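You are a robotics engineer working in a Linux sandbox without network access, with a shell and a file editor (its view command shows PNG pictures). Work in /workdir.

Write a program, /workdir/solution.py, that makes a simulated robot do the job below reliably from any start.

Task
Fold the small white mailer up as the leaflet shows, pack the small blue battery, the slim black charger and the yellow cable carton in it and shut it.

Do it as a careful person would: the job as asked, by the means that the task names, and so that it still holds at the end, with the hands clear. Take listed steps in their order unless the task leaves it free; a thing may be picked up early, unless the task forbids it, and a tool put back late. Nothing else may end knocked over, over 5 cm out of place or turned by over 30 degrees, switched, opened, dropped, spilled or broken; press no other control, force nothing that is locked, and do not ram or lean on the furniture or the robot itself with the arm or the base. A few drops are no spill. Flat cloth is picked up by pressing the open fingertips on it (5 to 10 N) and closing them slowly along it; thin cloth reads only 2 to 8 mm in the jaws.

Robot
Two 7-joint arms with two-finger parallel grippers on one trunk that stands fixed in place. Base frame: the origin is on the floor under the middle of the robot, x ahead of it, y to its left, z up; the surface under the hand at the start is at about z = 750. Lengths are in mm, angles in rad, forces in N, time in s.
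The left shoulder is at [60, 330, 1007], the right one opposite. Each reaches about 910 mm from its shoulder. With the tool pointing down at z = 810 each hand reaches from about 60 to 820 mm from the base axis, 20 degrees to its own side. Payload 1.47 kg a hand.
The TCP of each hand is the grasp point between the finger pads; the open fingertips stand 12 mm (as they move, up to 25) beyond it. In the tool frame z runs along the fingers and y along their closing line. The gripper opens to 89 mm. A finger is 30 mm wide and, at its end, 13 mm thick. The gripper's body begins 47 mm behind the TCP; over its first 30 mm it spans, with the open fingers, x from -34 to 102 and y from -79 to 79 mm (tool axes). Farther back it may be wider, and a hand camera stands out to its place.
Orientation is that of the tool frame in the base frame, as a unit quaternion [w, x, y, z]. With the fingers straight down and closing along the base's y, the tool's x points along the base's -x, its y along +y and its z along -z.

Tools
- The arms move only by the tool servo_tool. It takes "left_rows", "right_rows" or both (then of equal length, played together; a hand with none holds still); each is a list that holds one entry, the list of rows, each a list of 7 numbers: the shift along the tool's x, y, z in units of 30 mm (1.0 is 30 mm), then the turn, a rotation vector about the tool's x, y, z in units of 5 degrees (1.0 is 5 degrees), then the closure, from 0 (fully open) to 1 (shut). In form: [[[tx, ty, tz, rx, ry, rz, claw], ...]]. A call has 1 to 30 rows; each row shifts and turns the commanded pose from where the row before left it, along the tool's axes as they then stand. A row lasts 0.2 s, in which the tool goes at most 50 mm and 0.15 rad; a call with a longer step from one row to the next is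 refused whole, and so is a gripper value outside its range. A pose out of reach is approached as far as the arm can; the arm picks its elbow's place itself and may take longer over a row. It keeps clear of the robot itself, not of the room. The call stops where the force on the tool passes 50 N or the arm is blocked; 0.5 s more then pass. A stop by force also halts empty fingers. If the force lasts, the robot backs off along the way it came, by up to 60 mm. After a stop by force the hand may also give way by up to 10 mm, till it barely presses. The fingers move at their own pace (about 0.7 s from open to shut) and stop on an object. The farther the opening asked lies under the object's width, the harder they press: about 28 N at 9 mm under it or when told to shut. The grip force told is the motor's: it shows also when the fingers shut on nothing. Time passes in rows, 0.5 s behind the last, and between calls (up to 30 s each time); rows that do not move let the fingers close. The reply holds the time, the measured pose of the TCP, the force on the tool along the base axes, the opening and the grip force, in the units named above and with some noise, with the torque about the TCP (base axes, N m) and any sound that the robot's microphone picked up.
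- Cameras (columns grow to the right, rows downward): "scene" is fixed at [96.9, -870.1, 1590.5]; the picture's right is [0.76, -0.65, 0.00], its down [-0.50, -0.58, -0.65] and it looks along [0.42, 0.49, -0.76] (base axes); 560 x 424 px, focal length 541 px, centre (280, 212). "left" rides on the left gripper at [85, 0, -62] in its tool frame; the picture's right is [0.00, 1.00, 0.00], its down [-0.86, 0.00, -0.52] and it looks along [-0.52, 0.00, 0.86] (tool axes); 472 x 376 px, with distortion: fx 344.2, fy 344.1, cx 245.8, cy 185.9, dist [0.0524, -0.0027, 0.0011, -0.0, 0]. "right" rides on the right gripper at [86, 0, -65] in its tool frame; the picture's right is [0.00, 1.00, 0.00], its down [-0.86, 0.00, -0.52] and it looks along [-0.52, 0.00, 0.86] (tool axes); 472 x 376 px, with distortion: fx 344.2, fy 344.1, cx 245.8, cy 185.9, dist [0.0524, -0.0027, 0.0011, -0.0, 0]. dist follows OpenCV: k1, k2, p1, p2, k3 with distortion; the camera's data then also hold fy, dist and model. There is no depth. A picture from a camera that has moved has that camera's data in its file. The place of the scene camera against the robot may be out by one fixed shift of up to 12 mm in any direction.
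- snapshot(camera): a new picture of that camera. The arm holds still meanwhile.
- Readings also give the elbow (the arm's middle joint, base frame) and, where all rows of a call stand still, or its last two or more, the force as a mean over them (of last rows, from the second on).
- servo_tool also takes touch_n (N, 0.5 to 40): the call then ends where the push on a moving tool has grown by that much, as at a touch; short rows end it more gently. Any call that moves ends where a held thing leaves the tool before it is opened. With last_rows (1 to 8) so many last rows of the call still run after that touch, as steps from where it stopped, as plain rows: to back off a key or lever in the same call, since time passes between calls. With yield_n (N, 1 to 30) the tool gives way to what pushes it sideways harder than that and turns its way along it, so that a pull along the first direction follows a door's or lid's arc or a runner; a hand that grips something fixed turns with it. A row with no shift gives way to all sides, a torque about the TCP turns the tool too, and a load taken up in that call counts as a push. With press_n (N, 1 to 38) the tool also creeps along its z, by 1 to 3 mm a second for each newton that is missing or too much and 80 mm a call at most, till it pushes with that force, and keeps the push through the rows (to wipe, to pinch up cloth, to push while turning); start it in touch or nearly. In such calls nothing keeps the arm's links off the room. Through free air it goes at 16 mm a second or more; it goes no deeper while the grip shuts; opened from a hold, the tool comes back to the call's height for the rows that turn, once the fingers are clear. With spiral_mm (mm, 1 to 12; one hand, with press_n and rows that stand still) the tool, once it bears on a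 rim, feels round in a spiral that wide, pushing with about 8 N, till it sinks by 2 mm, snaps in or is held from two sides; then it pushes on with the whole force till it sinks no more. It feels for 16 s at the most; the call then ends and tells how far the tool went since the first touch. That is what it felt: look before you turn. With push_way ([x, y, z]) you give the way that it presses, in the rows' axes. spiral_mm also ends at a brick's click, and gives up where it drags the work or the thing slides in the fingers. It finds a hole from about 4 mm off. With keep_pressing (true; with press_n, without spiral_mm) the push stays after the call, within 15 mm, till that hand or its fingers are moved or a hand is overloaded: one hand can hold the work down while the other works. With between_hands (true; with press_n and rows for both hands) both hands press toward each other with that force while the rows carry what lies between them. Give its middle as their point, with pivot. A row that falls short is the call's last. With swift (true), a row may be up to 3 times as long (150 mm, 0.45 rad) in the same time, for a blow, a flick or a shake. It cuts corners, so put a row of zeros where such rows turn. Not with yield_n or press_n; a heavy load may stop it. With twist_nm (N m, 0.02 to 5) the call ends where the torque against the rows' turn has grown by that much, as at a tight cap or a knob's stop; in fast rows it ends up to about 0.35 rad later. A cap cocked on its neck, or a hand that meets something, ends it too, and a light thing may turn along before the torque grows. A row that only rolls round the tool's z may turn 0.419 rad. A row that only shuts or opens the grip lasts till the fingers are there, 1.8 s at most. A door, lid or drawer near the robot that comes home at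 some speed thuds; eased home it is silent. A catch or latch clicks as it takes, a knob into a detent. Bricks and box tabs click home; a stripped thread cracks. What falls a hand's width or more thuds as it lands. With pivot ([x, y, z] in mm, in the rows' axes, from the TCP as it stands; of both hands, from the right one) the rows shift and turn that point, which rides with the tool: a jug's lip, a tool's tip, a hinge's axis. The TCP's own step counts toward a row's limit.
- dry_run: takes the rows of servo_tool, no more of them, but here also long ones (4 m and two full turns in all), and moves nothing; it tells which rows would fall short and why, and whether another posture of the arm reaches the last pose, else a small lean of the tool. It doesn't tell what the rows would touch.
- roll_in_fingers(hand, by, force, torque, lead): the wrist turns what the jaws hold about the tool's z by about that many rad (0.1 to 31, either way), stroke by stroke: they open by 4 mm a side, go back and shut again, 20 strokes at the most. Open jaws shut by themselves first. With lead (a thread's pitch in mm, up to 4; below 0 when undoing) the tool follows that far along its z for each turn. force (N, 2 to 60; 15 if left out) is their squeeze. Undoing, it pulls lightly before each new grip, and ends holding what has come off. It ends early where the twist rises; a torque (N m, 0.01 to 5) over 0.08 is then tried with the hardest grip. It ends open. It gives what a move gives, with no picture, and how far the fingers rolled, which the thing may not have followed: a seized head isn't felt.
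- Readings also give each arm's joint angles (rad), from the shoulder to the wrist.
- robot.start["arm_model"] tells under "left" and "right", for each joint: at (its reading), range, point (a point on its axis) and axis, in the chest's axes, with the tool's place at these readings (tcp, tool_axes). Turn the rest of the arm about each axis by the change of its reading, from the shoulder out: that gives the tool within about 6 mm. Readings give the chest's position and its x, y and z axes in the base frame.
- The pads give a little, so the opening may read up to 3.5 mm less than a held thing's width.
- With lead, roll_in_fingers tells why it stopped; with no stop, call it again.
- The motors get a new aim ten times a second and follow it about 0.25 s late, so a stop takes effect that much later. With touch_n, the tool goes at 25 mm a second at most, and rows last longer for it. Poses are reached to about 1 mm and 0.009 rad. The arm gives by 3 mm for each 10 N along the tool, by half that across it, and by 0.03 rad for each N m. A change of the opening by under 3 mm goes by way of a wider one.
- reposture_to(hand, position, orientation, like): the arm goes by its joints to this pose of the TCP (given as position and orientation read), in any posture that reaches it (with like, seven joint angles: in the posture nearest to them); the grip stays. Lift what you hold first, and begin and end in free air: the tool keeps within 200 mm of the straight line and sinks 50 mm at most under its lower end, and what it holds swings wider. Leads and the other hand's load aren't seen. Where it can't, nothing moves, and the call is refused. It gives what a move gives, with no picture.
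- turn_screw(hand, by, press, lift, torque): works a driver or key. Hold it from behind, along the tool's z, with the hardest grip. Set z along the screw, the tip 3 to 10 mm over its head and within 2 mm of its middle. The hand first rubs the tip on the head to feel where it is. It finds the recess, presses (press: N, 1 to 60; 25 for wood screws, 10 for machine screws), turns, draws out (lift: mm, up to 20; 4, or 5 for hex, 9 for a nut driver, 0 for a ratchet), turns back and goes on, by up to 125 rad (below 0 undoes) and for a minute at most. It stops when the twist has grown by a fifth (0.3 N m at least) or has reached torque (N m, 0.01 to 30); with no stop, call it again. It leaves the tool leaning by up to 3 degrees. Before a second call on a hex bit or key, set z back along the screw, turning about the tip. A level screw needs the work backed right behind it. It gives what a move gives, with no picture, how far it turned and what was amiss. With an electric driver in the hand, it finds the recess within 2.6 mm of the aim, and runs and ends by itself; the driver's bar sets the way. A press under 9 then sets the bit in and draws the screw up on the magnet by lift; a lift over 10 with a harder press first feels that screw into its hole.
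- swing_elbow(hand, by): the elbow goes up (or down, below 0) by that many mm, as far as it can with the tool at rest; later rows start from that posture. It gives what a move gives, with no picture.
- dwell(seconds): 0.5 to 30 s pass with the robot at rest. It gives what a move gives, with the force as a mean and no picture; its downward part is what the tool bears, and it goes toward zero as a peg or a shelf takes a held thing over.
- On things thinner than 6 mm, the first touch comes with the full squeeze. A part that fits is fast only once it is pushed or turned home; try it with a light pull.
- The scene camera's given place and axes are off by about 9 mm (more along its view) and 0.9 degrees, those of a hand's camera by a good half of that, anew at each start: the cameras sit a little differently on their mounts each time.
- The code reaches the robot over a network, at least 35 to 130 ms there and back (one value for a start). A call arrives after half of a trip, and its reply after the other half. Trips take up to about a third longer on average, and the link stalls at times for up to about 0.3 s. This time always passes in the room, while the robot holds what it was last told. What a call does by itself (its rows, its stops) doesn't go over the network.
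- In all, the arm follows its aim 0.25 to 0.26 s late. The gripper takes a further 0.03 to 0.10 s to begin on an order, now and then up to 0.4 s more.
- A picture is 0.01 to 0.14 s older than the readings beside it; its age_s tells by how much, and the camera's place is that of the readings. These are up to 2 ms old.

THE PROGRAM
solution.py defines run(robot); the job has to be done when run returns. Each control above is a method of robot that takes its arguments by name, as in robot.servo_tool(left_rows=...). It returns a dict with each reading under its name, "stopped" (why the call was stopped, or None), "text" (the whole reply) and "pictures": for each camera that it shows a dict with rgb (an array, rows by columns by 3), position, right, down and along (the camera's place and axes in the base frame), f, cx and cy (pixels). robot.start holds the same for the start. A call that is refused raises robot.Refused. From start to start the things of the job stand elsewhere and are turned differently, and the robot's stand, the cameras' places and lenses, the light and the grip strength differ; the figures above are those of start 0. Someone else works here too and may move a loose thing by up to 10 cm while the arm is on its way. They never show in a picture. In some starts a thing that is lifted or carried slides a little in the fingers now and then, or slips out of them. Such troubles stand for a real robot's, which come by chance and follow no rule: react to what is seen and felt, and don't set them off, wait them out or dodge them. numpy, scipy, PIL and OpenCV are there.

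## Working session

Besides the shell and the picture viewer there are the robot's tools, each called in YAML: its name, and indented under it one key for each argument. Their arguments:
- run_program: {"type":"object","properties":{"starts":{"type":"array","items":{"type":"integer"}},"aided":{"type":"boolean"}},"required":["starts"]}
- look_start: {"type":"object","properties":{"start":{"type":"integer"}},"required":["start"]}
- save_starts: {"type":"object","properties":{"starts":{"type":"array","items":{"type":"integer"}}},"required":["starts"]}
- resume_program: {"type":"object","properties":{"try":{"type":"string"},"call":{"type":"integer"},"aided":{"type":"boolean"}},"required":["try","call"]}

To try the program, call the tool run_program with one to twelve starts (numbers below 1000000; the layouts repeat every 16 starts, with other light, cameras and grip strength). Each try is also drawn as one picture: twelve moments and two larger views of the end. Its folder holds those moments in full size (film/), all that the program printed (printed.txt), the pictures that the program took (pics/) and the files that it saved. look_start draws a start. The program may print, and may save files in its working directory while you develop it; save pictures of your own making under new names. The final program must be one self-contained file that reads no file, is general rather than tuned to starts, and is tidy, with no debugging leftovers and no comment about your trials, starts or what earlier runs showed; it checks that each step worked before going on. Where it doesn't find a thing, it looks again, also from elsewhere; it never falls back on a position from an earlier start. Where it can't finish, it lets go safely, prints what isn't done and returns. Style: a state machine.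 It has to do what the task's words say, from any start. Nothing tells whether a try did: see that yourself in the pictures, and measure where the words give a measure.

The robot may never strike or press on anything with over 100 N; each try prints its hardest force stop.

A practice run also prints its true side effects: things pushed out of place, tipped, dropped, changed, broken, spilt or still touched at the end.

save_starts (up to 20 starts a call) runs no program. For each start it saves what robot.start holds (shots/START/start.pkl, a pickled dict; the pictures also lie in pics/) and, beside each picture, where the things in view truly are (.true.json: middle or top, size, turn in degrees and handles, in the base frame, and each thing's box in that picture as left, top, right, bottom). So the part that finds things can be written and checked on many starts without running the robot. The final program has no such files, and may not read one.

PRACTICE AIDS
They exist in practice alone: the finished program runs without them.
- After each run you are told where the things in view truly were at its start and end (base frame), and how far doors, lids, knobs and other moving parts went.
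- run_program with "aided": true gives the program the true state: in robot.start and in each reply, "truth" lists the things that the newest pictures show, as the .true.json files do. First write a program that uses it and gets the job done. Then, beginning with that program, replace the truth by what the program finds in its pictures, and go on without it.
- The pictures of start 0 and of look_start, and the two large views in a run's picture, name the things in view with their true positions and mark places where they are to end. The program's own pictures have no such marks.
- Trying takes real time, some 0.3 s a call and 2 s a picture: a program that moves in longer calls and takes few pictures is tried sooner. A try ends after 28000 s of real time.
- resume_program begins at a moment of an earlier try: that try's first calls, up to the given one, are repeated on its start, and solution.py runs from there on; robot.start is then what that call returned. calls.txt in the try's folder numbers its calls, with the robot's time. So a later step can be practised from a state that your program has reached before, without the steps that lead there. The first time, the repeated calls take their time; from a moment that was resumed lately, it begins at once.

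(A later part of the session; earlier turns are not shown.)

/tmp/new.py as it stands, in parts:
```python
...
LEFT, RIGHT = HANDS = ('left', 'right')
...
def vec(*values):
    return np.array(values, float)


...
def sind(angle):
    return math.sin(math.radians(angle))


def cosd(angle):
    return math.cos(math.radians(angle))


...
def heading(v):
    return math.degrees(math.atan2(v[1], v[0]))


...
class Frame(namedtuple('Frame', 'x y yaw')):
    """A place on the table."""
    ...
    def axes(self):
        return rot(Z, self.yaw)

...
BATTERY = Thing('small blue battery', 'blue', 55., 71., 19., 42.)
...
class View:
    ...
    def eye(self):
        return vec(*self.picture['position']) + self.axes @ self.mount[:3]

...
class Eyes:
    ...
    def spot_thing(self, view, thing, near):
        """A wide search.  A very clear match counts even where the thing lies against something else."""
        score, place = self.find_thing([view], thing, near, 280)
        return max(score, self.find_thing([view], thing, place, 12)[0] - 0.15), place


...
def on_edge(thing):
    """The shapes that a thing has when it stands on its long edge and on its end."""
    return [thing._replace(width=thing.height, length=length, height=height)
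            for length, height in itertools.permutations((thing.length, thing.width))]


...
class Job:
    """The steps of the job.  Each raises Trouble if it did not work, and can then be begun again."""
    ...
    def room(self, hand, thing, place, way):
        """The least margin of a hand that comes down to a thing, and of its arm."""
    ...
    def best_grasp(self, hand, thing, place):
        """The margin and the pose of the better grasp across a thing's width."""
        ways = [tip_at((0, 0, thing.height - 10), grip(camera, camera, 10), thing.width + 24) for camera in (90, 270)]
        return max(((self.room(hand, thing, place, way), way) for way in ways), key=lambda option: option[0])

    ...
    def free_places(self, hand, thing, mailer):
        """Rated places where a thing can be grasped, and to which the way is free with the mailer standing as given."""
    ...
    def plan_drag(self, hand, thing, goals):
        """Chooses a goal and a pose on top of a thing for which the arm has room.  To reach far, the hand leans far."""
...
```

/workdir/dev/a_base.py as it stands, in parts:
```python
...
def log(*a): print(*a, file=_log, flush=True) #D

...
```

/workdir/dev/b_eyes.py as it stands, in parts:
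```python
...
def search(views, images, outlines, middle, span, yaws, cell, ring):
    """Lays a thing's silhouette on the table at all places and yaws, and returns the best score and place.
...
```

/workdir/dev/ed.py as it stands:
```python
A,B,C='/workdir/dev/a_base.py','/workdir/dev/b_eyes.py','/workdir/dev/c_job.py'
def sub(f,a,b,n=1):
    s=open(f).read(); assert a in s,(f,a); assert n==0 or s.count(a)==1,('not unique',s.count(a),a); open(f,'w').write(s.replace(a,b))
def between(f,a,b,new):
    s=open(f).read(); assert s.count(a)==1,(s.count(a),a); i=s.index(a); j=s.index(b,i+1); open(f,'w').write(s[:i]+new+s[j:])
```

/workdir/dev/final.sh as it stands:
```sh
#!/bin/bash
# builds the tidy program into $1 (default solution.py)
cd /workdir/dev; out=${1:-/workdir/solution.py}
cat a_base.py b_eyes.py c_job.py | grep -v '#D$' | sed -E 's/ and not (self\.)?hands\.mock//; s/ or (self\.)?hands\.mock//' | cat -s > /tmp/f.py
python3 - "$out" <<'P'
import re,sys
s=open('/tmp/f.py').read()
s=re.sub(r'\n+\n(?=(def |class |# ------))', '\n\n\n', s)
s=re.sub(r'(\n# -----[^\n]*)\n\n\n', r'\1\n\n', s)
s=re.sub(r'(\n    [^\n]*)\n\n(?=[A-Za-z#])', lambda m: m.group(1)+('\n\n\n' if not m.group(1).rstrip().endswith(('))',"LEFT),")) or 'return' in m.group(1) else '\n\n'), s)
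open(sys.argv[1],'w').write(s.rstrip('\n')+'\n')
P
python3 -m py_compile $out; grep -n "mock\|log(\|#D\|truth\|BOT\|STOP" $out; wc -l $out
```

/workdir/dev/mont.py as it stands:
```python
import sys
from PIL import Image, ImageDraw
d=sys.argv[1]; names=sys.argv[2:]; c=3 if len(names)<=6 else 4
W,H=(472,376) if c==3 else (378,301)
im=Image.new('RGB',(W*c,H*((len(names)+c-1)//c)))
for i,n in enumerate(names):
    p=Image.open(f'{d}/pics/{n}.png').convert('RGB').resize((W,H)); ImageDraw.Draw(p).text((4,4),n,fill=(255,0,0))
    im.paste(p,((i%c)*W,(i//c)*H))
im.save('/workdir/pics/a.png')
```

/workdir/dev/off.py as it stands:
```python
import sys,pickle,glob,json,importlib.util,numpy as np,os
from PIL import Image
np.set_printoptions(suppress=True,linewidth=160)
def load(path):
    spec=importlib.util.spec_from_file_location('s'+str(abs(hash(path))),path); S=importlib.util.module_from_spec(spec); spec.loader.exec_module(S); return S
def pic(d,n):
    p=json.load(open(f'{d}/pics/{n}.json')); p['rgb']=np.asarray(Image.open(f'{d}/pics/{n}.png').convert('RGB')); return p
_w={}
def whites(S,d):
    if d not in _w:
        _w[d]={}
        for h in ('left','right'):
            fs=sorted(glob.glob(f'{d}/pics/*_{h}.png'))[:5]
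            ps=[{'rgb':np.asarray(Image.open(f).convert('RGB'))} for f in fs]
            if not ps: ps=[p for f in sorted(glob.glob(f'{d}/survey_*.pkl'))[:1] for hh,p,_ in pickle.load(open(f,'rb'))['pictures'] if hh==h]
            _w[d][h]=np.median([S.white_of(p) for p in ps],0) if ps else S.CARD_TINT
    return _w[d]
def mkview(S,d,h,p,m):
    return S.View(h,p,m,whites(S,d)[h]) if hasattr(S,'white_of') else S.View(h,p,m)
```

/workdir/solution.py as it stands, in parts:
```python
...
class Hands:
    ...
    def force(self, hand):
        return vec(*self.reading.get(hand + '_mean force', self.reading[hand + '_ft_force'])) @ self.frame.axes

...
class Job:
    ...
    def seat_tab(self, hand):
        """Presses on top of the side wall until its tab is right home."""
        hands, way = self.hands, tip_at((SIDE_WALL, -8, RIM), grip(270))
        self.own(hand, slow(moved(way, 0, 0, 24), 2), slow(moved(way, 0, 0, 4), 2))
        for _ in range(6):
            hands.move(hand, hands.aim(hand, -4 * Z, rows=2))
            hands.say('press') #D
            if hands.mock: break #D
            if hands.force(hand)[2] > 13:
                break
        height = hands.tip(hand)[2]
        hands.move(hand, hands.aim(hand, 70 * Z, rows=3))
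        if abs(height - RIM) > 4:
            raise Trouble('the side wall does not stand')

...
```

```bash
cd /workdir; head -1 runs/098_start230/log.txt | cut -c1-600; tail -n +2 runs/098_start230/log.txt | sed -E 's/ (bw|fw|lbe|lfe|rbe|rfe|low|liw|lwt)=[0-9]+//g; s/ tabl\([^)]*\)//' | cut -c1-170; ls runs/098_start230/pics/*.png | sed 's/.*\///' | tr '\n' ' '
```

```text
[('left front ear', 89.4), ('left inner wall', 96.5), ('left lid wing', 1.2), ('left outer wall', 89.6), ('left wall top', 82.8), ('right front ear', 89.4), ('right inner wall', 86.8), ('right lid wing', 0.0), ('right outer wall', 89.5), ('right wall top', 92.6), ('tuck flap', 1.0)]
   [5] look share 0.89 moved (-1.1 -0.1 0.6) at [438.0, 79.0, -89.0] {'front': 86, 'back': 87, 'lid': 1} err (-1.1 -0.1 0.6)
[8] pinched t=419 l(-50 -51 9)F(-0 0 0)w2.8 riw=87 M(1 1 2) y0 t0
[11] held t=422 l(-50 -52 9)F(3 -1 13)w2.8 r(183 -39 190)F(-1 -1 -0) riw=87 M(1 -0 2) y-1 t0
   [12] look share 0.87 moved (-1.4 0.2 0.2) at [439.0, 80.0, -89.0] {'front': 85, 'back': 87, 'lid': 2} err (-2.3 0.4 0.8)
[16] squeezed t=434 l(-51 -52 8)F(1 0 12)w2.8 r(85 -11 8)F(4 -3 10)w9.0 riw=88 row=90 rwt=92 M(-1 -0 1) y0 t0 tabr(82.0 0.3)
[17] sq eased t=437 l(-51 -52 8)F(1 -0 12)w2.8 r(85 -11 4)F(-1 -0 -0)w9.0 riw=90 row=90 rwt=91 M(-1 -0 2) y0 t0 tabr(81.8 0.5)
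[19] squeezed t=442 l(-51 -52 8)F(2 -0 11)w2.8 r(85 -12 8)F(1 -1 4)w9.2 riw=91 row=90 rwt=89 M(-1 -0 1) y0 t0 tabr(82.0 0.6)
[20] sq eased t=444 l(-52 -52 8)F(1 0 12)w2.8 r(85 -12 5)F(-1 -0 0)w10.1 riw=92 row=90 rwt=88 M(-1 -0 2) y0 t0 tabr(82.0 0.8)
[22] squeezed t=449 l(-52 -52 7)F(2 1 10)w2.8 r(84 -11 9)F(5 -1 7)w9.1 riw=94 row=90 rwt=87 M(-1 -0 1) y0 t0 tabr(82.0 0.9)
[23] sq eased t=451 l(-52 -52 7)F(1 0 10)w2.8 r(84 -11 5)F(-2 -1 -0)w9.6 riw=95 row=90 rwt=86 M(-1 -0 2) y0 t0 tabr(81.9 1.1)
[27] press t=457 l(-52 -52 7)F(2 1 10)w2.8 r(85 -7 66)F(0 0 1) riw=94 row=90 rwt=85 M(-1 -0 2) y-1 t0 tabr(80.6 1.2)
[28] press t=458 l(-52 -52 7)F(2 1 11)w3.1 r(84 -7 66)F(2 -3 7) riw=94 row=90 rwt=85 M(-1 -0 1) y-1 t0 tabr(80.6 1.1)
[29] press t=459 l(-52 -52 7)F(1 1 9)w2.9 r(84 -7 65)F(3 -4 14) riw=91 row=90 rwt=88 M(-1 -0 1) y-1 t0 tabr(80.6 0.7)
   stands out right outer 13459 0.0 13183.0 0.49
[35] squeezed t=470 l(-52 -52 7)F(1 1 8)w2.9 r(84 -12 9)F(2 -1 7)w9.3 riw=93 row=90 rwt=88 M(-2 -0 1) y0 t0 tabr(82.0 0.8)
[36] sq eased t=473 l(-53 -52 6)F(1 1 9)w3.4 r(84 -13 5)F(-1 -0 0)w10.2 riw=93 row=90 rwt=87 M(-2 -0 2) y-1 t0 tabr(81.2 0.9)
[38] squeezed t=478 l(-52 -53 6)F(0 0 9)w3.1 r(84 -12 7)F(-2 1 0)w8.9 riw=96 row=90 rwt=85 M(-2 -0 2) y0 t0 tabr(82.0 1.2)
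[39] sq eased t=480 l(-52 -53 6)F(1 1 8)w3.1 r(84 -12 5)F(-2 -0 -0)w9.7 riw=96 row=90 rwt=84 M(-2 -1 2) y0 t0 tabr(81.9 1.2)
[41] squeezed t=485 l(-52 -53 6)F(2 1 7)w3.1 r(84 -12 8)F(-1 2 3)w9.8 riw=97 row=90 rwt=83 M(-1 -1 1) y0 t0 tabr(81.9 1.3)
[42] sq eased t=487 l(-52 -53 6)F(2 1 7)w3.1 r(84 -12 5)F(-1 -0 -0)w9.8 riw=97 row=90 rwt=83 M(-2 -1 2) y0 t0 tabr(81.9 1.4)
[46] press t=493 l(-52 -53 6)F(0 -0 10)w3.1 r(85 -7 67)F(-0 0 -0) riw=97 row=90 rwt=82 M(-2 -1 2) y-1 t0 tabr(80.7 1.5)
[47] press t=494 l(-52 -53 6)F(2 -0 6)w3.1 r(84 -7 66)F(1 -1 5) riw=97 row=90 rwt=82 M(-2 -1 1) y-1 t0 tabr(80.7 1.4)
[48] press t=495 l(-52 -53 6)F(1 0 6)w3.1 r(83 -6 66)F(2 -2 12) riw=94 row=90 rwt=85 M(-2 -1 1) y-1 t0 tabr(80.6 1.0)
[49] press t=496 l(-52 -53 5)F(-1 2 7)w3.1 r(83 -6 65)F(4 -5 19) riw=88 row=90 rwt=91 M(-2 -1 1) y-1 t0 tabr(80.6 0.3)
   stands out right outer 13724 0.0 13514.0 0.51
[51] end t=498 l(-52 -53 5)F(2 0 8)w3.1 r(83 -6 124)F(-0 -0 0) riw=88 row=90 rwt=91 M(-2 -1 2) y-1 t0
248_left.png 249_left.png 250_right.png 253_left.png 260_right.png 281_right.png 302_right.png 
```

```bash
cd /workdir; cat > /tmp/t4.py <<'E'
import sys; sys.path.insert(0,'/workdir/dev')
from off import *
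S=load('/tmp/new.py'); globals().update({k:v for k,v in vars(S).items() if not k.startswith('__')})
d='/workdir/runs/096_start228'
class R_:
    start=pickle.load(open(sorted(glob.glob('/workdir/shots/*/start.pkl'))[0],'rb')); Refused=KeyError
job=Job(R_()); job.edge=278; job.hands.frame=job.home=Frame(375,90,-90); m=vec(1.1, -3.0, 9.1, -2.1, 0.5, 1.2)
for n,depth in (('355_right',200),('359_right',200),('363_right',245)):
    v=mkview(S,d,'right',pic(d,n),m)
    for sh in [BATTERY]+on_edge(BATTERY): s,p=job.eyes.spot_thing(v,sh,(278+depth,v.eye[1])); print(n,sh.height,round(s,2),np.round(p))
for yaw in (88,60,30,0):
    pl=Frame(775-abs(35.5*sind(yaw))-abs(27.5*cosd(yaw)),-47,yaw); job.loose={BATTERY:pl}; job.fence={BATTERY.name:-160}
    mg,way=job.best_grasp(RIGHT,BATTERY,pl); print(np.round(pl),'margin',round(mg),'cam',round(heading((pl.axes@way.R)[:,0])))
    if mg<5:
        g,w=job.plan_drag(RIGHT,BATTERY,job.free_places(RIGHT,BATTERY,job.home)); print('  drag',np.round(g),round(job.room(RIGHT,BATTERY,pl,w)),round(job.best_grasp(RIGHT,BATTERY,g)[0]))
E
python3 /tmp/t4.py; python3 dev/mont.py runs/098_start230 260_right 281_right 302_right
```

```text
355_right 19.0 0.66 [736. -46.  87.]
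355_right 55.0 0.46 [713. -53. 166.]
355_right 71.0 0.62 [709. -45.   9.]
359_right 19.0 0.13 [619.  77.  87.]
359_right 55.0 0.12 [669.  57.  87.]
359_right 71.0 0.11 [586.  59.  86.]
363_right 19.0 0.69 [735. -45.  90.]
363_right 55.0 0.43 [715. -51.  -6.]
363_right 71.0 0.71 [715. -44.   0.]
[739. -47.  88.] margin -3 cam 178
  drag [673.   8.  88.] 15 21
[731. -47.  60.] margin -57 cam 150
  drag [651. -18.  60.] 15 32
[733. -47.  30.] margin -284 cam 120
  drag [648. -47.  30.] 15 14
[748. -47.   0.] margin -270 cam -90
  drag [630.  -4.   0.] 7 14
```

View /workdir/pics/a.png

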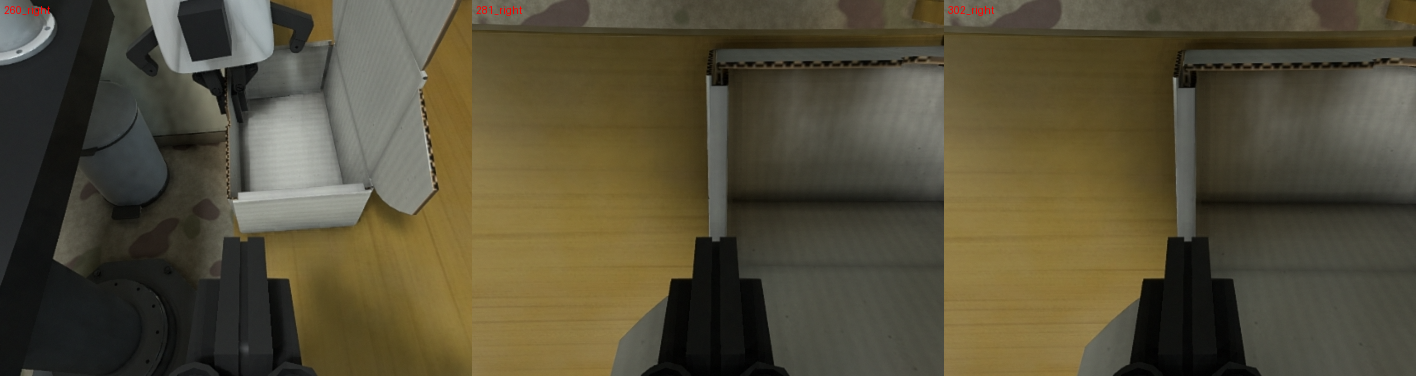

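```bash
cd /workdir; python3 - <<'E'
import re,glob,numpy as np
rows=[]
for f in glob.glob('runs/0[78]*/log.txt'):
    L=open(f).read().split('\n')
    for i,l in enumerate(L):
        if '] press t' in l and '] press t' not in L[i+1]:
            m=re.findall(r'([lr])\((-?\d+) (-?\d+) (\d+)\)F\(\S+ \S+ (-?\d+)\)',l)
            for h,u,v,z,F in m:
                if int(z)>50:
                    a=re.search(h+r'iw=(\d+)',l)
                    if a: rows.append((int(F),int(a.group(1)),int(z)))
r=np.array(rows); print(len(r))
for F in range(13,23):
    b=r[r[:,0]==F]
    if len(b): print(F,len(b),'inner',np.percentile(b[:,1],[0,50,100]),'z',np.percentile(b[:,2],[0,50,100]))
E
```

```text
106
13 3 inner [88. 91. 94.] z [65. 66. 66.]
14 9 inner [86. 90. 93.] z [65. 65. 66.]
15 21 inner [85. 90. 94.] z [65. 65. 66.]
16 17 inner [85. 89. 93.] z [65. 65. 66.]
17 15 inner [85. 88. 91.] z [65. 65. 66.]
18 13 inner [85. 85. 90.] z [65. 65. 65.]
19 9 inner [85. 86. 91.] z [65. 65. 65.]
20 2 inner [87.  89.5 92. ] z [65. 65. 65.]
21 3 inner [85. 85. 89.] z [65. 65. 65.]
22 1 inner [88. 88. 88.] z [65. 65. 65.]
```

```bash
cd /workdir; PYTHONPATH=dev python3 - <<'E'
from ed import *
sub(C,'''            if hands.force(hand)[2] > 13:
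                break
        height''','''            if hands.force(hand)[2] > 15:
                break
        height''')
E
dev/final.sh; awk 'length>120' solution.py; python3 dev/lint.py solution.py; cp solution.py dev/final_v6.py; diff dev/final_v5.py solution.py | grep -c '^[<>]'; cat dev/mockall.sh
```

```text
1846 /workdir/solution.py
54
#!/bin/bash
# usage: [STOP=..] mockall.sh starts...
cd /workdir; printf '%s\n' "$@" | xargs -P2 -I{} sh -c 'OMP_NUM_THREADS=1 OPENBLAS_NUM_THREADS=1 python3 dev/mock.py {} > /tmp/m{}.txt 2>&1'
for n in "$@"; do echo "--- $n"; grep -v "^The mailer" /tmp/m$n.txt | grep -vE "^[0-9]+ fold_front_wall (over|down) t[0-9]+ hh-?[0-9]+$|132 t[0-9]+ l:tf/body4$" | cut -c1-140; done
```

run_program:
  starts: [223,226,227,231,232,234,236,237,238,239,240,241]

```text
start 223: the program ran to its end; ended at 653 s after 339 calls; force stops 0; side effects: none; picture: runs/099_start223/film.png
truly, at the start (base frame, mm): small white mailer middle [478.0, 22.0, 751.0], turned -81.0 degrees; small blue battery middle [532.0, 260.0, 759.0], turned 156.0 degrees; small white mailer inside top [482.0, 23.0, 753.0], turned -81.0 degrees; slim black charger middle [591.0, -328.0, 758.0], turned 149.0 degrees; yellow cable carton middle [651.0, -177.0, 758.0], turned -46.0 degrees; small white mailer left front ear middle [381.0, 116.0, 751.0], turned to 0.0 degrees (shut 90.0, open 0.0); small white mailer right inner wall middle [506.0, -164.0, 752.0], turned to 0.0 degrees (shut 90.0, open 0.0); small white mailer left outer wall middle [459.0, 141.0, 752.0], turned to 0.0 degrees (shut 90.0, open 0.0); small white mailer right front ear middle [413.0, -97.0, 751.0], turned to 0.0 degrees (shut 90.0, open 0.0); small white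 mailer left wall top middle [454.0, 175.0, 752.0], turned to 0.0 degrees (shut 90.0, open 0.0); small white mailer right wall top middle [501.0, -131.0, 752.0], turned to 0.0 degrees (shut 90.0, open 0.0); small white mailer front wall middle [396.0, 10.0, 751.0], turned to 0.0 degrees (shut 90.0, open 0.0); small white mailer left inner wall middle [449.0, 209.0, 752.0], turned to 0.0 degrees (shut 90.0, open 0.0); small white mailer right outer wall middle [496.0, -96.0, 752.0], turned to 0.0 degrees (shut 90.0, open 0.0); small white mailer left back ear middle [542.0, 141.0, 751.0], turned to 0.0 degrees (shut 90.0, open 0.0); small white mailer back wall middle [560.0, 35.0, 751.0], turned to -0.0 degrees (shut 90.0, open 0.0)
truly, at the end (base frame, mm): small white mailer left wall top middle [380.0, 96.0, 815.0], turned to 86.9 degrees (shut 90.0, open 0.0); small white mailer left outer wall middle [380.0, 99.0, 783.0], turned to 89.6 degrees (shut 90.0, open 0.0); small white mailer left lid wing middle [383.0, 87.0, 789.0], turned to 90.4 degrees (shut 90.0, open 0.0); small white mailer left inner wall middle [380.0, 92.0, 784.0], turned to 92.5 degrees (shut 90.0, open 0.0); small white mailer left front ear middle [348.0, 96.0, 784.0], turned to 89.4 degrees (shut 90.0, open 0.0); small white mailer right wall top middle [376.0, -75.0, 814.0], turned to 92.4 degrees (shut 90.0, open 0.0); small white mailer lid middle [380.0, 10.0, 812.0], turned to 92.9 degrees (shut 90.0, open 0.0); small white mailer right outer wall middle [376.0, -78.0, 783.0], turned to 89.5 degrees (shut 90.0, open 0.0); small white mailer right lid wing middle [379.0, -66.0, 789.0], turned to 90.5 degrees (shut 90.0, open 0.0); small white mailer right inner wall middle [376.0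, -71.0, 784.0], turned to 87.0 degrees (shut 90.0, open 0.0); small white mailer right front ear middle [344.0, -74.0, 784.0], turned to 89.4 degrees (shut 90.0, open 0.0); small white mailer back wall middle [430.0, 9.0, 783.0], turned to 89.8 degrees (shut 90.0, open 0.0); small white mailer tuck flap middle [330.0, 11.0, 782.0], turned to 86.4 degrees (shut 90.0, open 0.0); small white mailer front wall middle [323.0, 12.0, 783.0], turned to 84.4 degrees (shut 90.0, open 0.0)
truly, parts that move: small white mailer left front ear turns from 90 (shut) to 0 (open) degrees: 0 at the start, -34.2 to 172 on the way, 89.4 at the end; small white mailer right inner wall turns from 90 (shut) to 0 (open) degrees: 0 at the start, -0.1 to 107.6 on the way, 87 at the end; small white mailer left outer wall turns from 90 (shut) to 0 (open) degrees: 0 at the start, 0 to 90.7 on the way, 89.6 at the end; small white mailer right front ear turns from 90 (shut) to 0 (open) degrees: 0 at the start, -34.2 to 172 on the way, 89.4 at the end; small white mailer left wall top turns from 90 (shut) to 0 (open) degrees: 0 at the start, -0.7 to 96 on the way, 86.9 at the end; small white mailer right wall top turns from 90 (shut) to 0 (open) degrees: 0 at the start, -1.1 to 96.1 on the way, 92.4 at the end; small white mailer front wall turns from 90 (shut) to 0 (open) degrees: 0 at the start, 0 to 149 on the way, 84.4 at the end; small white mailer left inner wall turns from 90 (shut) to 0 (open) degrees: 0 at the start, -0.4 to 104.2 on the way, 92.5 at the end
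The mailer is folded, packed and shut.

start 226: the program ran to its end; ended at 721 s after 356 calls; force stops 0; side effects: none; picture: runs/099_start226/film.png
truly, at the start (base frame, mm): small white mailer middle [385.0, 43.0, 751.0], turned -105.0 degrees; small blue battery middle [581.0, 199.0, 759.0], turned 66.0 degrees; small white mailer inside top [389.0, 42.0, 753.0], turned -105.0 degrees; slim black charger middle [581.0, -183.0, 758.0], turned 5.0 degrees; yellow cable carton middle [589.0, -277.0, 758.0], turned 8.0 degrees; small white mailer right lid wing middle [519.0, -96.0, 751.0], turned to 0.0 degrees (shut 90.0, open 0.0); small white mailer right back ear middle [437.0, -82.0, 751.0], turned to 0.0 degrees (shut 90.0, open 0.0); small white mailer tuck flap middle [619.0, -19.0, 751.0], turned to -0.0 degrees (shut 90.0, open 0.0); small white mailer lid middle [544.0, 1.0, 751.0], turned to -0.0 degrees (shut 90.0, open 0.0); small white mailer left front ear middle [333.0, 167.0, 751.0], turned to -0.0 degrees (shut 90.0, open 0.0); small white mailer left outer wall middle [415.0, 159.0, 751.0], turned to -0.0 degrees (shut 90.0, open 0.0); small white mailer right inner wall middle [337.0, -140.0, 751.0], turned to -0.0 degrees (shut 90.0, open 0.0); small white mailer left wall top middle [424.0, 192.0, 751.0], turned to -0.0 degrees (shut 90.0, open 0.0); small white mailer right wall top middle [346.0, -107.0, 751.0], turned to -0.0 degrees (shut 90.0, open 0.0); small white mailer front wall middle [305.0, 64.0, 751.0], turned to 0.0 degrees (shut 90.0, open 0.0); small white mailer right outer wall middle [355.0, -73.0, 751.0], turned to -0.0 degrees (shut 90.0, open 0.0)
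truly, at the end (base frame, mm): small white mailer left wall top middle [382.0, 105.0, 815.0], turned to 90.4 degrees (shut 90.0, open 0.0); small white mailer left outer wall middle [382.0, 109.0, 783.0], turned to 89.5 degrees (shut 90.0, open 0.0); small white mailer left lid wing middle [385.0, 97.0, 789.0], turned to 90.4 degrees (shut 90.0, open 0.0); small white mailer left inner wall middle [382.0, 102.0, 784.0], turned to 89.0 degrees (shut 90.0, open 0.0); small white mailer left front ear middle [350.0, 106.0, 784.0], turned to 89.4 degrees (shut 90.0, open 0.0); small white mailer right wall top middle [380.0, -65.0, 814.0], turned to 93.1 degrees (shut 90.0, open 0.0); small white mailer lid middle [383.0, 20.0, 812.0], turned to 92.7 degrees (shut 90.0, open 0.0); small white mailer right outer wall middle [380.0, -68.0, 783.0], turned to 89.6 degrees (shut 90.0, open 0.0); small white mailer right lid wing middle [383.0, -57.0, 789.0], turned to 90.8 degrees (shut 90.0, open 0.0); small white mailer right inner wall middle [380.0, -61.0, 783.0], turned to 86.2 degrees (shut 90.0, open 0.0); small white mailer right front ear middle [348.0, -65.0, 784.0], turned to 89.4 degrees (shut 90.0, open 0.0); small white mailer back wall middle [432.0, 20.0, 783.0], turned to 89.9 degrees (shut 90.0, open 0.0); small white mailer tuck flap middle [333.0, 21.0, 782.0], turned to 86.6 degrees (shut 90.0, open 0.0); small white mailer front wall middle [327.0, 21.0, 783.0], turned to 84.6 degrees (shut 90.0, open 0.0); red switch of the socket block middle [430.0, 455.0, 778.0], turned to -12.0 degrees (shut -12.0, open 12.0); mailer leaflet middle [591.0, -554.0, 883.0], turned -93.0 degrees
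truly, parts that move: small white mailer right lid wing turns from 90 (shut) to 0 (open) degrees: 0 at the start, 0 to 172 on the way, 90.8 at the end; small white mailer right back ear turns from 90 (shut) to 0 (open) degrees: 0 at the start, -52.2 to 172 on the way, 89.4 at the end; small white mailer tuck flap turns from 90 (shut) to 0 (open) degrees: -0 at the start, -0.2 to 111.7 on the way, 86.6 at the end; small white mailer lid turns from 90 (shut) to 0 (open) degrees: -0 at the start, -6.2 to 93.4 on the way, 92.7 at the end; small white mailer left front ear turns from 90 (shut) to 0 (open) degrees: -0 at the start, -37.5 to 172 on the way, 89.4 at the end; small white mailer left outer wall turns from 90 (shut) to 0 (open) degrees: -0 at the start, -0 to 90.4 on the way, 89.5 at the end; small white mailer right inner wall turns from 90 (shut) to 0 (open) degrees: -0 at the start, -0.1 to 100.3 on the way, 86.2 at the end; small white mailer left wall top turns from 90 (shut) to 0 (open) degrees: -0 at the start, -0 to 97.2 on the way, 90.4 at the end
Trouble in "fold the right ears": the mailer is not where it was
The mailer is folded, packed and shut.

start 227: the program ran to its end; ended at 752 s after 369 calls; force stops 0; side effects: none; picture: runs/099_start227/film.png
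truly, at the start (base frame, mm): small white mailer middle [473.0, -58.0, 751.0], turned -69.0 degrees; small blue battery middle [569.0, 198.0, 759.0], turned -42.0 degrees; small white mailer inside top [477.0, -56.0, 753.0], turned -69.0 degrees; slim black charger middle [677.0, -167.0, 758.0], turned -6.0 degrees; yellow cable carton middle [684.0, -325.0, 758.0], turned -42.0 degrees; small white mailer right inner wall middle [542.0, -234.0, 751.0], turned to -0.0 degrees (shut 90.0, open 0.0); small white mailer right wall top middle [530.0, -202.0, 751.0], turned to -0.0 degrees (shut 90.0, open 0.0); small white mailer right front ear middle [436.0, -188.0, 751.0], turned to -0.0 degrees (shut 90.0, open 0.0); small white mailer right outer wall middle [517.0, -170.0, 751.0], turned to -0.0 degrees (shut 90.0, open 0.0); small white mailer right back ear middle [588.0, -128.0, 751.0], turned to 0.0 degrees (shut 90.0, open 0.0); small white mailer left wall top middle [417.0, 86.0, 751.0], turned to -0.0 degrees (shut 90.0, open 0.0); small white mailer front wall middle [396.0, -88.0, 751.0], turned to 0.0 degrees (shut 90.0, open 0.0); small white mailer left inner wall middle [404.0, 118.0, 751.0], turned to -0.0 degrees (shut 90.0, open 0.0); small white mailer left outer wall middle [429.0, 54.0, 751.0], turned to -0.0 degrees (shut 90.0, open 0.0); small white mailer left front ear middle [358.0, 13.0, 751.0], turned to -0.0 degrees (shut 90.0, open 0.0); small white mailer left back ear middle [510.0, 72.0, 751.0], turned to 0.0 degrees (shut 90.0, open 0.0)
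truly, at the end (base frame, mm): small white mailer left wall top middle [378.0, 43.0, 815.0], turned to 90.2 degrees (shut 90.0, open 0.0); small white mailer left outer wall middle [378.0, 46.0, 783.0], turned to 89.6 degrees (shut 90.0, open 0.0); small white mailer left lid wing middle [380.0, 35.0, 789.0], turned to 90.2 degrees (shut 90.0, open 0.0); small white mailer left inner wall middle [378.0, 39.0, 784.0], turned to 89.1 degrees (shut 90.0, open 0.0); small white mailer left front ear middle [346.0, 43.0, 784.0], turned to 89.4 degrees (shut 90.0, open 0.0); small white mailer right wall top middle [376.0, -127.0, 814.0], turned to 92.5 degrees (shut 90.0, open 0.0); small white mailer lid middle [378.0, -42.0, 812.0], turned to 92.1 degrees (shut 90.0, open 0.0); small white mailer right outer wall middle [376.0, -131.0, 783.0], turned to 89.6 degrees (shut 90.0, open 0.0); small white mailer right lid wing middle [378.0, -119.0, 789.0], turned to 90.4 degrees (shut 90.0, open 0.0); small white mailer right front ear middle [344.0, -127.0, 784.0], turned to 89.5 degrees (shut 90.0, open 0.0); small white mailer right inner wall middle [376.0, -124.0, 784.0], turned to 86.9 degrees (shut 90.0, open 0.0); small white mailer back wall middle [428.0, -43.0, 783.0], turned to 90.5 degrees (shut 90.0, open 0.0); small white mailer tuck flap middle [328.0, -42.0, 782.0], turned to 87.3 degrees (shut 90.0, open 0.0); small white mailer front wall middle [322.0, -42.0, 783.0], turned to 84.3 degrees (shut 90.0, open 0.0); mailer leaflet middle [601.0, -613.0, 883.0], turned -95.0 degrees
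truly, parts that move: small white mailer right inner wall turns from 90 (shut) to 0 (open) degrees: -0 at the start, -0.1 to 101.1 on the way, 86.9 at the end; small white mailer right wall top turns from 90 (shut) to 0 (open) degrees: -0 at the start, -1.1 to 96.9 on the way, 92.5 at the end; small white mailer right front ear turns from 90 (shut) to 0 (open) degrees: -0 at the start, -0 to 172 on the way, 89.5 at the end; small white mailer right outer wall turns from 90 (shut) to 0 (open) degrees: -0 at the start, -0.1 to 90.7 on the way, 89.6 at the end; small white mailer right back ear turns from 90 (shut) to 0 (open) degrees: 0 at the start, -44 to 172 on the way, 89.4 at the end; small white mailer left wall top turns from 90 (shut) to 0 (open) degrees: -0 at the start, -0 to 96.6 on the way, 90.2 at the end; small white mailer front wall turns from 90 (shut) to 0 (open) degrees: 0 at the start, 0 to 134.1 on the way, 84.3 at the end; small white mailer left inner wall turns from 90 (shut) to 0 (open) degrees: -0 at the start, -0 to 107.2 on the way, 89.1 at the end
Trouble in "pack the cable carton": the fingers met the top of the yellow cable carton
The mailer is folded, packed and shut.

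start 231: the program ran to its end; ended at 652 s after 331 calls; force stops 0; side effects: none; picture: runs/099_start231/film.png
truly, at the start (base frame, mm): small white mailer middle [342.0, 128.0, 751.0], turned -119.0 degrees; small blue battery middle [525.0, 342.0, 759.0], turned 60.0 degrees; small white mailer inside top [346.0, 126.0, 753.0], turned -119.0 degrees; slim black charger middle [621.0, -92.0, 758.0], turned 51.0 degrees; yellow cable carton middle [520.0, -169.0, 758.0], turned -167.0 degrees; small white mailer left inner wall middle [434.0, 294.0, 751.0], turned to -0.0 degrees (shut 90.0, open 0.0); small white mailer left wall top middle [417.0, 264.0, 751.0], turned to -0.0 degrees (shut 90.0, open 0.0); small white mailer left outer wall middle [400.0, 233.0, 751.0], turned to -0.0 degrees (shut 90.0, open 0.0); small white mailer left back ear middle [466.0, 183.0, 751.0], turned to 0.0 degrees (shut 90.0, open 0.0); small white mailer left front ear middle [323.0, 262.0, 751.0], turned to -0.0 degrees (shut 90.0, open 0.0); small white mailer left lid wing middle [534.0, 136.0, 751.0], turned to 0.0 degrees (shut 90.0, open 0.0); small white mailer back wall middle [415.0, 88.0, 751.0], turned to -0.0 degrees (shut 90.0, open 0.0); small white mailer right lid wing middle [437.0, -39.0, 751.0], turned to 0.0 degrees (shut 90.0, open 0.0); small white mailer front wall middle [270.0, 169.0, 751.0], turned to 0.0 degrees (shut 90.0, open 0.0); small white mailer lid middle [486.0, 49.0, 751.0], turned to -0.0 degrees (shut 90.0, open 0.0); small white mailer right back ear middle [361.0, -5.0, 751.0], turned to 0.0 degrees (shut 90.0, open 0.0)
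truly, at the end (base frame, mm): small white mailer left wall top middle [383.0, 172.0, 815.0], turned to 89.3 degrees (shut 90.0, open 0.0); small white mailer left outer wall middle [383.0, 175.0, 783.0], turned to 89.5 degrees (shut 90.0, open 0.0); small white mailer left lid wing middle [386.0, 164.0, 789.0], turned to 90.3 degrees (shut 90.0, open 0.0); small white mailer left inner wall middle [383.0, 168.0, 784.0], turned to 90.1 degrees (shut 90.0, open 0.0); small white mailer left front ear middle [351.0, 172.0, 784.0], turned to 89.4 degrees (shut 90.0, open 0.0); small white mailer right wall top middle [381.0, 1.0, 814.0], turned to 92.0 degrees (shut 90.0, open 0.0); small white mailer lid middle [384.0, 87.0, 812.0], turned to 92.9 degrees (shut 90.0, open 0.0); small white mailer right outer wall middle [381.0, -2.0, 783.0], turned to 89.5 degrees (shut 90.0, open 0.0); small white mailer right lid wing middle [384.0, 10.0, 789.0], turned to 90.2 degrees (shut 90.0, open 0.0); small white mailer right inner wall middle [381.0, 5.0, 784.0], turned to 87.3 degrees (shut 90.0, open 0.0); small white mailer right front ear middle [349.0, 2.0, 784.0], turned to 89.5 degrees (shut 90.0, open 0.0); small white mailer back wall middle [433.0, 86.0, 783.0], turned to 89.7 degrees (shut 90.0, open 0.0); small white mailer tuck flap middle [334.0, 87.0, 782.0], turned to 86.3 degrees (shut 90.0, open 0.0); small white mailer front wall middle [327.0, 87.0, 783.0], turned to 84.1 degrees (shut 90.0, open 0.0); mailer leaflet middle [541.0, -461.0, 883.0], turned -89.0 degrees
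truly, parts that move: small white mailer left inner wall turns from 90 (shut) to 0 (open) degrees: -0 at the start, -0 to 101.2 on the way, 90.1 at the end; small white mailer left wall top turns from 90 (shut) to 0 (open) degrees: -0 at the start, -0 to 96.8 on the way, 89.3 at the end; small white mailer left outer wall turns from 90 (shut) to 0 (open) degrees: -0 at the start, -0 to 90.7 on the way, 89.5 at the end; small white mailer left back ear turns from 90 (shut) to 0 (open) degrees: 0 at the start, -42.8 to 172 on the way, 89.4 at the end; small white mailer left front ear turns from 90 (shut) to 0 (open) degrees: -0 at the start, -0 to 172 on the way, 89.4 at the end; small white mailer left lid wing turns from 90 (shut) to 0 (open) degrees: 0 at the start, 0 to 172 on the way, 90.3 at the end; small white mailer back wall turns from 90 (shut) to 0 (open) degrees: -0 at the start, -0 to 153.2 on the way, 89.7 at the end; small white mailer right lid wing turns from 90 (shut) to 0 (open) degrees: 0 at the start, 0 to 172 on the way, 90.2 at the end
The mailer is folded, packed and shut.

start 232: the program ran to its end; ended at 678 s after 340 calls; force stops 0; side effects: none; picture: runs/099_start232/film.png
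truly, at the start (base frame, mm): small white mailer middle [484.0, 35.0, 751.0], turned -89.0 degrees; small blue battery middle [651.0, 280.0, 759.0], turned -34.0 degrees; small white mailer inside top [488.0, 35.0, 753.0], turned -89.0 degrees; slim black charger middle [575.0, -246.0, 758.0], turned 107.0 degrees; yellow cable carton middle [587.0, -321.0, 758.0], turned -111.0 degrees; small white mailer right inner wall middle [486.0, -154.0, 751.0], turned to 0.0 degrees (shut 90.0, open 0.0); small white mailer right wall top middle [485.0, -120.0, 751.0], turned to -0.0 degrees (shut 90.0, open 0.0); small white mailer right outer wall middle [485.0, -85.0, 751.0], turned to -0.0 degrees (shut 90.0, open 0.0); small white mailer right front ear middle [403.0, -74.0, 751.0], turned to -0.0 degrees (shut 90.0, open 0.0); small white mailer left front ear middle [401.0, 141.0, 751.0], turned to -0.0 degrees (shut 90.0, open 0.0); small white mailer left outer wall middle [482.0, 155.0, 751.0], turned to -0.0 degrees (shut 90.0, open 0.0); small white mailer left wall top middle [482.0, 190.0, 751.0], turned to -0.0 degrees (shut 90.0, open 0.0); small white mailer left inner wall middle [481.0, 224.0, 751.0], turned to 0.0 degrees (shut 90.0, open 0.0); small white mailer front wall middle [401.0, 34.0, 751.0], turned to 0.0 degrees (shut 90.0, open 0.0); small white mailer left back ear middle [564.0, 143.0, 751.0], turned to 0.0 degrees (shut 90.0, open 0.0); small white mailer right back ear middle [566.0, -72.0, 751.0], turned to 0.0 degrees (shut 90.0, open 0.0)
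truly, at the end (base frame, mm): small white mailer left wall top middle [388.0, 100.0, 815.0], turned to 87.1 degrees (shut 90.0, open 0.0); small white mailer left outer wall middle [388.0, 104.0, 783.0], turned to 89.5 degrees (shut 90.0, open 0.0); small white mailer left lid wing middle [392.0, 92.0, 789.0], turned to 90.8 degrees (shut 90.0, open 0.0); small white mailer left inner wall middle [388.0, 97.0, 784.0], turned to 92.3 degrees (shut 90.0, open 0.0); small white mailer left front ear middle [356.0, 100.0, 784.0], turned to 89.4 degrees (shut 90.0, open 0.0); small white mailer right wall top middle [388.0, -70.0, 814.0], turned to 92.7 degrees (shut 90.0, open 0.0); small white mailer lid middle [390.0, 15.0, 812.0], turned to 93.1 degrees (shut 90.0, open 0.0); small white mailer right outer wall middle [388.0, -73.0, 783.0], turned to 89.5 degrees (shut 90.0, open 0.0); small white mailer right lid wing middle [391.0, -62.0, 789.0], turned to 90.7 degrees (shut 90.0, open 0.0); small white mailer right front ear middle [356.0, -70.0, 784.0], turned to 89.4 degrees (shut 90.0, open 0.0); small white mailer right inner wall middle [388.0, -66.0, 784.0], turned to 86.6 degrees (shut 90.0, open 0.0); small white mailer back wall middle [440.0, 15.0, 783.0], turned to 89.6 degrees (shut 90.0, open 0.0); small white mailer tuck flap middle [340.0, 15.0, 782.0], turned to 86.2 degrees (shut 90.0, open 0.0); small white mailer front wall middle [333.0, 15.0, 783.0], turned to 84.4 degrees (shut 90.0, open 0.0)
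truly, parts that move: small white mailer right inner wall turns from 90 (shut) to 0 (open) degrees: 0 at the start, -0.2 to 100.9 on the way, 86.6 at the end; small white mailer right wall top turns from 90 (shut) to 0 (open) degrees: -0 at the start, -1.1 to 96.4 on the way, 92.7 at the end; small white mailer right outer wall turns from 90 (shut) to 0 (open) degrees: -0 at the start, -0 to 90.7 on the way, 89.5 at the end; small white mailer right front ear turns from 90 (shut) to 0 (open) degrees: -0 at the start, -32.1 to 172 on the way, 89.4 at the end; small white mailer left front ear turns from 90 (shut) to 0 (open) degrees: -0 at the start, -32.1 to 172 on the way, 89.4 at the end; small white mailer left outer wall turns from 90 (shut) to 0 (open) degrees: -0 at the start, -0 to 90.5 on the way, 89.5 at the end; small white mailer left wall top turns from 90 (shut) to 0 (open) degrees: -0 at the start, -0 to 95.5 on the way, 87.1 at the end; small white mailer left inner wall turns from 90 (shut) to 0 (open) degrees: 0 at the start, 0 to 123.2 on the way, 92.3 at the end
The mailer is folded, packed and shut.

start 234: the program ran to its end; ended at 357 s after 173 calls; force stops 1, the hardest at 50 N; side effects: none; picture: runs/099_start234/film.png
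truly, at the start (base frame, mm): small white mailer middle [409.0, 86.0, 751.0], turned -121.0 degrees; small blue battery middle [665.0, 170.0, 759.0], turned -147.0 degrees; small white mailer inside top [412.0, 84.0, 753.0], turned -121.0 degrees; slim black charger middle [704.0, -88.0, 758.0], turned -147.0 degrees; yellow cable carton middle [539.0, -253.0, 758.0], turned 126.0 degrees; small white mailer left wall top middle [489.0, 218.0, 751.0], turned to -0.0 degrees (shut 90.0, open 0.0); small white mailer left inner wall middle [507.0, 247.0, 751.0], turned to -0.0 degrees (shut 90.0, open 0.0); small white mailer left front ear middle [395.0, 220.0, 751.0], turned to -0.0 degrees (shut 90.0, open 0.0); small white mailer left outer wall middle [471.0, 189.0, 751.0], turned to -0.0 degrees (shut 90.0, open 0.0); small white mailer left back ear middle [534.0, 136.0, 751.0], turned to 0.0 degrees (shut 90.0, open 0.0); red switch of the socket block middle [430.0, 455.0, 778.0], turned to -12.0 degrees (shut -12.0, open 12.0); small white mailer right lid wing middle [498.0, -85.0, 751.0], turned to 0.0 degrees (shut 90.0, open 0.0); small white mailer front wall middle [338.0, 129.0, 751.0], turned to 0.0 degrees (shut 90.0, open 0.0); small white mailer right back ear middle [423.0, -48.0, 751.0], turned to 0.0 degrees (shut 90.0, open 0.0); small white mailer right inner wall middle [311.0, -76.0, 751.0], turned to -0.0 degrees (shut 90.0, open 0.0); small white mailer right wall top middle [329.0, -47.0, 751.0], turned to -0.0 degrees (shut 90.0, open 0.0)
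truly, at the end (base frame, mm): small white mailer middle [406.0, 86.0, 752.0], turned -121.0 degrees; small blue battery middle [665.0, 170.0, 759.0], turned -147.0 degrees; small white mailer inside top [409.0, 84.0, 753.0], turned -121.0 degrees; slim black charger middle [704.0, -88.0, 758.0], turned -147.0 degrees; yellow cable carton middle [539.0, -253.0, 758.0], turned 126.0 degrees; small white mailer right front ear middle [301.0, 24.0, 781.0], turned to -0.8 degrees (shut 90.0, open 0.0); small white mailer front wall middle [356.0, 116.0, 782.0], turned to 78.0 degrees (shut 90.0, open 0.0); small white mailer left front ear middle [412.0, 208.0, 781.0], turned to -0.8 degrees (shut 90.0, open 0.0); small white mailer left back ear middle [531.0, 136.0, 752.0], turned to 0.1 degrees (shut 90.0, open 0.0); small white mailer back wall middle [477.0, 43.0, 752.0], turned to 0.0 degrees (shut 90.0, open 0.0); small white mailer left outer wall middle [468.0, 189.0, 752.0], turned to 0.0 degrees (shut 90.0, open 0.0); small white mailer left wall top middle [486.0, 219.0, 752.0], turned to -0.0 degrees (shut 90.0, open 0.0); small white mailer left lid wing middle [598.0, 87.0, 752.0], turned to 0.0 degrees (shut 90.0, open 0.0); small white mailer lid middle [547.0, 1.0, 752.0], turned to -0.0 degrees (shut 90.0, open 0.0); small white mailer right outer wall middle [344.0, -17.0, 752.0], turned to 0.1 degrees (shut 90.0, open 0.0); small white mailer left inner wall middle [504.0, 248.0, 752.0], turned to -0.0 degrees (shut 90.0, open 0.0)
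truly, parts that move: small white mailer left wall top turns from 90 (shut) to 0 (open) degrees: -0 at the start, -0 to -0 on the way, -0 at the end; small white mailer left inner wall turns from 90 (shut) to 0 (open) degrees: -0 at the start, -0 to -0 on the way, -0 at the end; small white mailer left front ear turns from 90 (shut) to 0 (open) degrees: -0 at the start, -5.5 to -0 on the way, -0.8 at the end; small white mailer left outer wall turns from 90 (shut) to 0 (open) degrees: -0 at the start, -0 to -0 on the way, 0 at the end; small white mailer left back ear turns from 90 (shut) to 0 (open) degrees: 0 at the start, 0 to 0.1 on the way, 0.1 at the end; red switch of the socket block turns from -12 (shut) to 12 (open) degrees: -12 at the start, -12 to -12 on the way, -12 at the end; small white mailer right lid wing turns from 90 (shut) to 0 (open) degrees: 0 at the start, 0 to 0 on the way, 0 at the end; small white mailer front wall turns from 90 (shut) to 0 (open) degrees: 0 at the start, 0 to 137.5 on the way, 78 at the end
Trouble in "fold the front wall": the arm stopped (stopped in row 3 (left hand): the force on the tool passed its limit at 50 N (the readings are from after the stop); the commanded pose is now the measured one)
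Trouble in "fold the front wall": the mailer is not where it was
Trouble in "fold the front wall": the front wall slipped off the fingers
Trouble in "fold the front wall": the mailer is not where it was
Trouble in "fold the front wall": the mailer is not where it was
Trouble in "fold the front wall": the mailer is not where it was
Trouble in "fold the front wall": the mailer is not where it was
Trouble in "fold the front wall": the mailer is not where it was
Not done: fold the front wall, break the back crease, carry the blank, fold the back wall, fold the right ears, fold the left ears, fold the left side, fold the right side, pack the charger, pack the cable carton, pack the battery, fold the left wing, fold the right wing, fold the flap, shut the lid

start 236: the program ran to its end; ended at 692 s after 348 calls; force stops 0; side effects: none; picture: runs/099_start236/film.png
truly, at the start (base frame, mm): small white mailer middle [432.0, 64.0, 751.0], turned -77.0 degrees; small blue battery middle [669.0, 242.0, 759.0], turned 46.0 degrees; small white mailer inside top [436.0, 65.0, 753.0], turned -77.0 degrees; slim black charger middle [610.0, -81.0, 758.0], turned 92.0 degrees; yellow cable carton middle [590.0, -194.0, 758.0], turned -111.0 degrees; small white mailer right inner wall middle [474.0, -120.0, 751.0], turned to -0.0 degrees (shut 90.0, open 0.0); small white mailer right wall top middle [466.0, -87.0, 751.0], turned to -0.0 degrees (shut 90.0, open 0.0); small white mailer left lid wing middle [570.0, 198.0, 751.0], turned to 0.0 degrees (shut 90.0, open 0.0); small white mailer right outer wall middle [458.0, -53.0, 751.0], turned to -0.0 degrees (shut 90.0, open 0.0); small white mailer right front ear middle [376.0, -59.0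, 751.0], turned to -0.0 degrees (shut 90.0, open 0.0); small white mailer left back ear middle [488.0, 187.0, 751.0], turned to 0.0 degrees (shut 90.0, open 0.0); small white mailer right back ear middle [535.0, -23.0, 751.0], turned to 0.0 degrees (shut 90.0, open 0.0); small white mailer tuck flap middle [668.0, 117.0, 751.0], turned to -0.0 degrees (shut 90.0, open 0.0); small white mailer lid middle [592.0, 100.0, 751.0], turned to -0.0 degrees (shut 90.0, open 0.0); red switch of the socket block middle [480.0, 505.0, 778.0], turned to -12.0 degrees (shut -12.0, open 12.0); small white mailer left inner wall middle [390.0, 248.0, 751.0], turned to -0.0 degrees (shut 90.0, open 0.0)
truly, at the end (base frame, mm): small white mailer left wall top middle [394.0, 134.0, 815.0], turned to 86.7 degrees (shut 90.0, open 0.0); small white mailer left outer wall middle [394.0, 137.0, 783.0], turned to 89.5 degrees (shut 90.0, open 0.0); small white mailer left lid wing middle [397.0, 126.0, 789.0], turned to 90.1 degrees (shut 90.0, open 0.0); small white mailer left inner wall middle [394.0, 130.0, 784.0], turned to 92.7 degrees (shut 90.0, open 0.0); small white mailer left front ear middle [362.0, 134.0, 784.0], turned to 89.4 degrees (shut 90.0, open 0.0); small white mailer right wall top middle [392.0, -37.0, 814.0], turned to 93.5 degrees (shut 90.0, open 0.0); small white mailer lid middle [395.0, 49.0, 812.0], turned to 93.3 degrees (shut 90.0, open 0.0); small white mailer right outer wall middle [392.0, -40.0, 783.0], turned to 89.5 degrees (shut 90.0, open 0.0); small white mailer right lid wing middle [396.0, -28.0, 789.0], turned to 90.2 degrees (shut 90.0, open 0.0); small white mailer right front ear middle [361.0, -36.0, 784.0], turned to 89.4 degrees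 (shut 90.0, open 0.0); small white mailer right inner wall middle [392.0, -33.0, 783.0], turned to 85.8 degrees (shut 90.0, open 0.0); small white mailer back wall middle [445.0, 48.0, 783.0], turned to 89.3 degrees (shut 90.0, open 0.0); small white mailer tuck flap middle [345.0, 49.0, 782.0], turned to 85.9 degrees (shut 90.0, open 0.0); small white mailer front wall middle [339.0, 49.0, 783.0], turned to 84.7 degrees (shut 90.0, open 0.0); mailer leaflet middle [653.0, -492.0, 883.0], turned -98.0 degrees
truly, parts that move: small white mailer right inner wall turns from 90 (shut) to 0 (open) degrees: -0 at the start, -0.1 to 108.8 on the way, 85.8 at the end; small white mailer right wall top turns from 90 (shut) to 0 (open) degrees: -0 at the start, -1.1 to 95.7 on the way, 93.5 at the end; small white mailer left lid wing turns from 90 (shut) to 0 (open) degrees: 0 at the start, 0 to 172 on the way, 90.1 at the end; small white mailer right outer wall turns from 90 (shut) to 0 (open) degrees: -0 at the start, -0 to 90.7 on the way, 89.5 at the end; small white mailer right front ear turns from 90 (shut) to 0 (open) degrees: -0 at the start, -43.1 to 172 on the way, 89.4 at the end; small white mailer left back ear turns from 90 (shut) to 0 (open) degrees: 0 at the start, -40.5 to 172 on the way, 89.4 at the end; small white mailer right back ear turns from 90 (shut) to 0 (open) degrees: 0 at the start, -40.5 to 172 on the way, 89.4 at the end; small white mailer tuck flap turns from 90 (shut) to 0 (open) degrees: -0 at the start, -0.7 to 112.5 on the way, 85.9 at the end
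The mailer is folded, packed and shut.

start 237: the program ran to its end; ended at 784 s after 375 calls; force stops 0; side effects: none; picture: runs/099_start237/film.png
truly, at the start (base frame, mm): small white mailer middle [457.0, -38.0, 751.0], turned 162.0 degrees; small blue battery middle [528.0, 151.0, 759.0], turned 45.0 degrees; small white mailer inside top [456.0, -41.0, 753.0], turned 162.0 degrees; slim black charger middle [645.0, -216.0, 758.0], turned -44.0 degrees; yellow cable carton middle [636.0, -340.0, 758.0], turned -56.0 degrees; small white mailer tuck flap middle [384.0, -268.0, 751.0], turned to -0.0 degrees (shut 90.0, open 0.0); small white mailer left lid wing middle [503.0, -225.0, 751.0], turned to 0.0 degrees (shut 90.0, open 0.0); small white mailer lid middle [408.0, -194.0, 751.0], turned to -0.0 degrees (shut 90.0, open 0.0); small white mailer right front ear middle [380.0, 73.0, 751.0], turned to -0.0 degrees (shut 90.0, open 0.0); small white mailer front wall middle [482.0, 41.0, 751.0], turned to 0.0 degrees (shut 90.0, open 0.0); small white mailer right lid wing middle [312.0, -164.0, 751.0], turned to 0.0 degrees (shut 90.0, open 0.0); small white mailer left back ear middle [535.0, -148.0, 751.0], turned to 0.0 degrees (shut 90.0, open 0.0); small white mailer back wall middle [432.0, -117.0, 751.0], turned to -0.0 degrees (shut 90.0, open 0.0); small white mailer right outer wall middle [343.0, -1.0, 751.0], turned to -0.0 degrees (shut 90.0, open 0.0); small white mailer left front ear middle [585.0, 8.0, 751.0], turned to -0.0 degrees (shut 90.0, open 0.0); small white mailer right wall top middle [310.0, 9.0, 751.0], turned to -0.0 degrees (shut 90.0, open 0.0)
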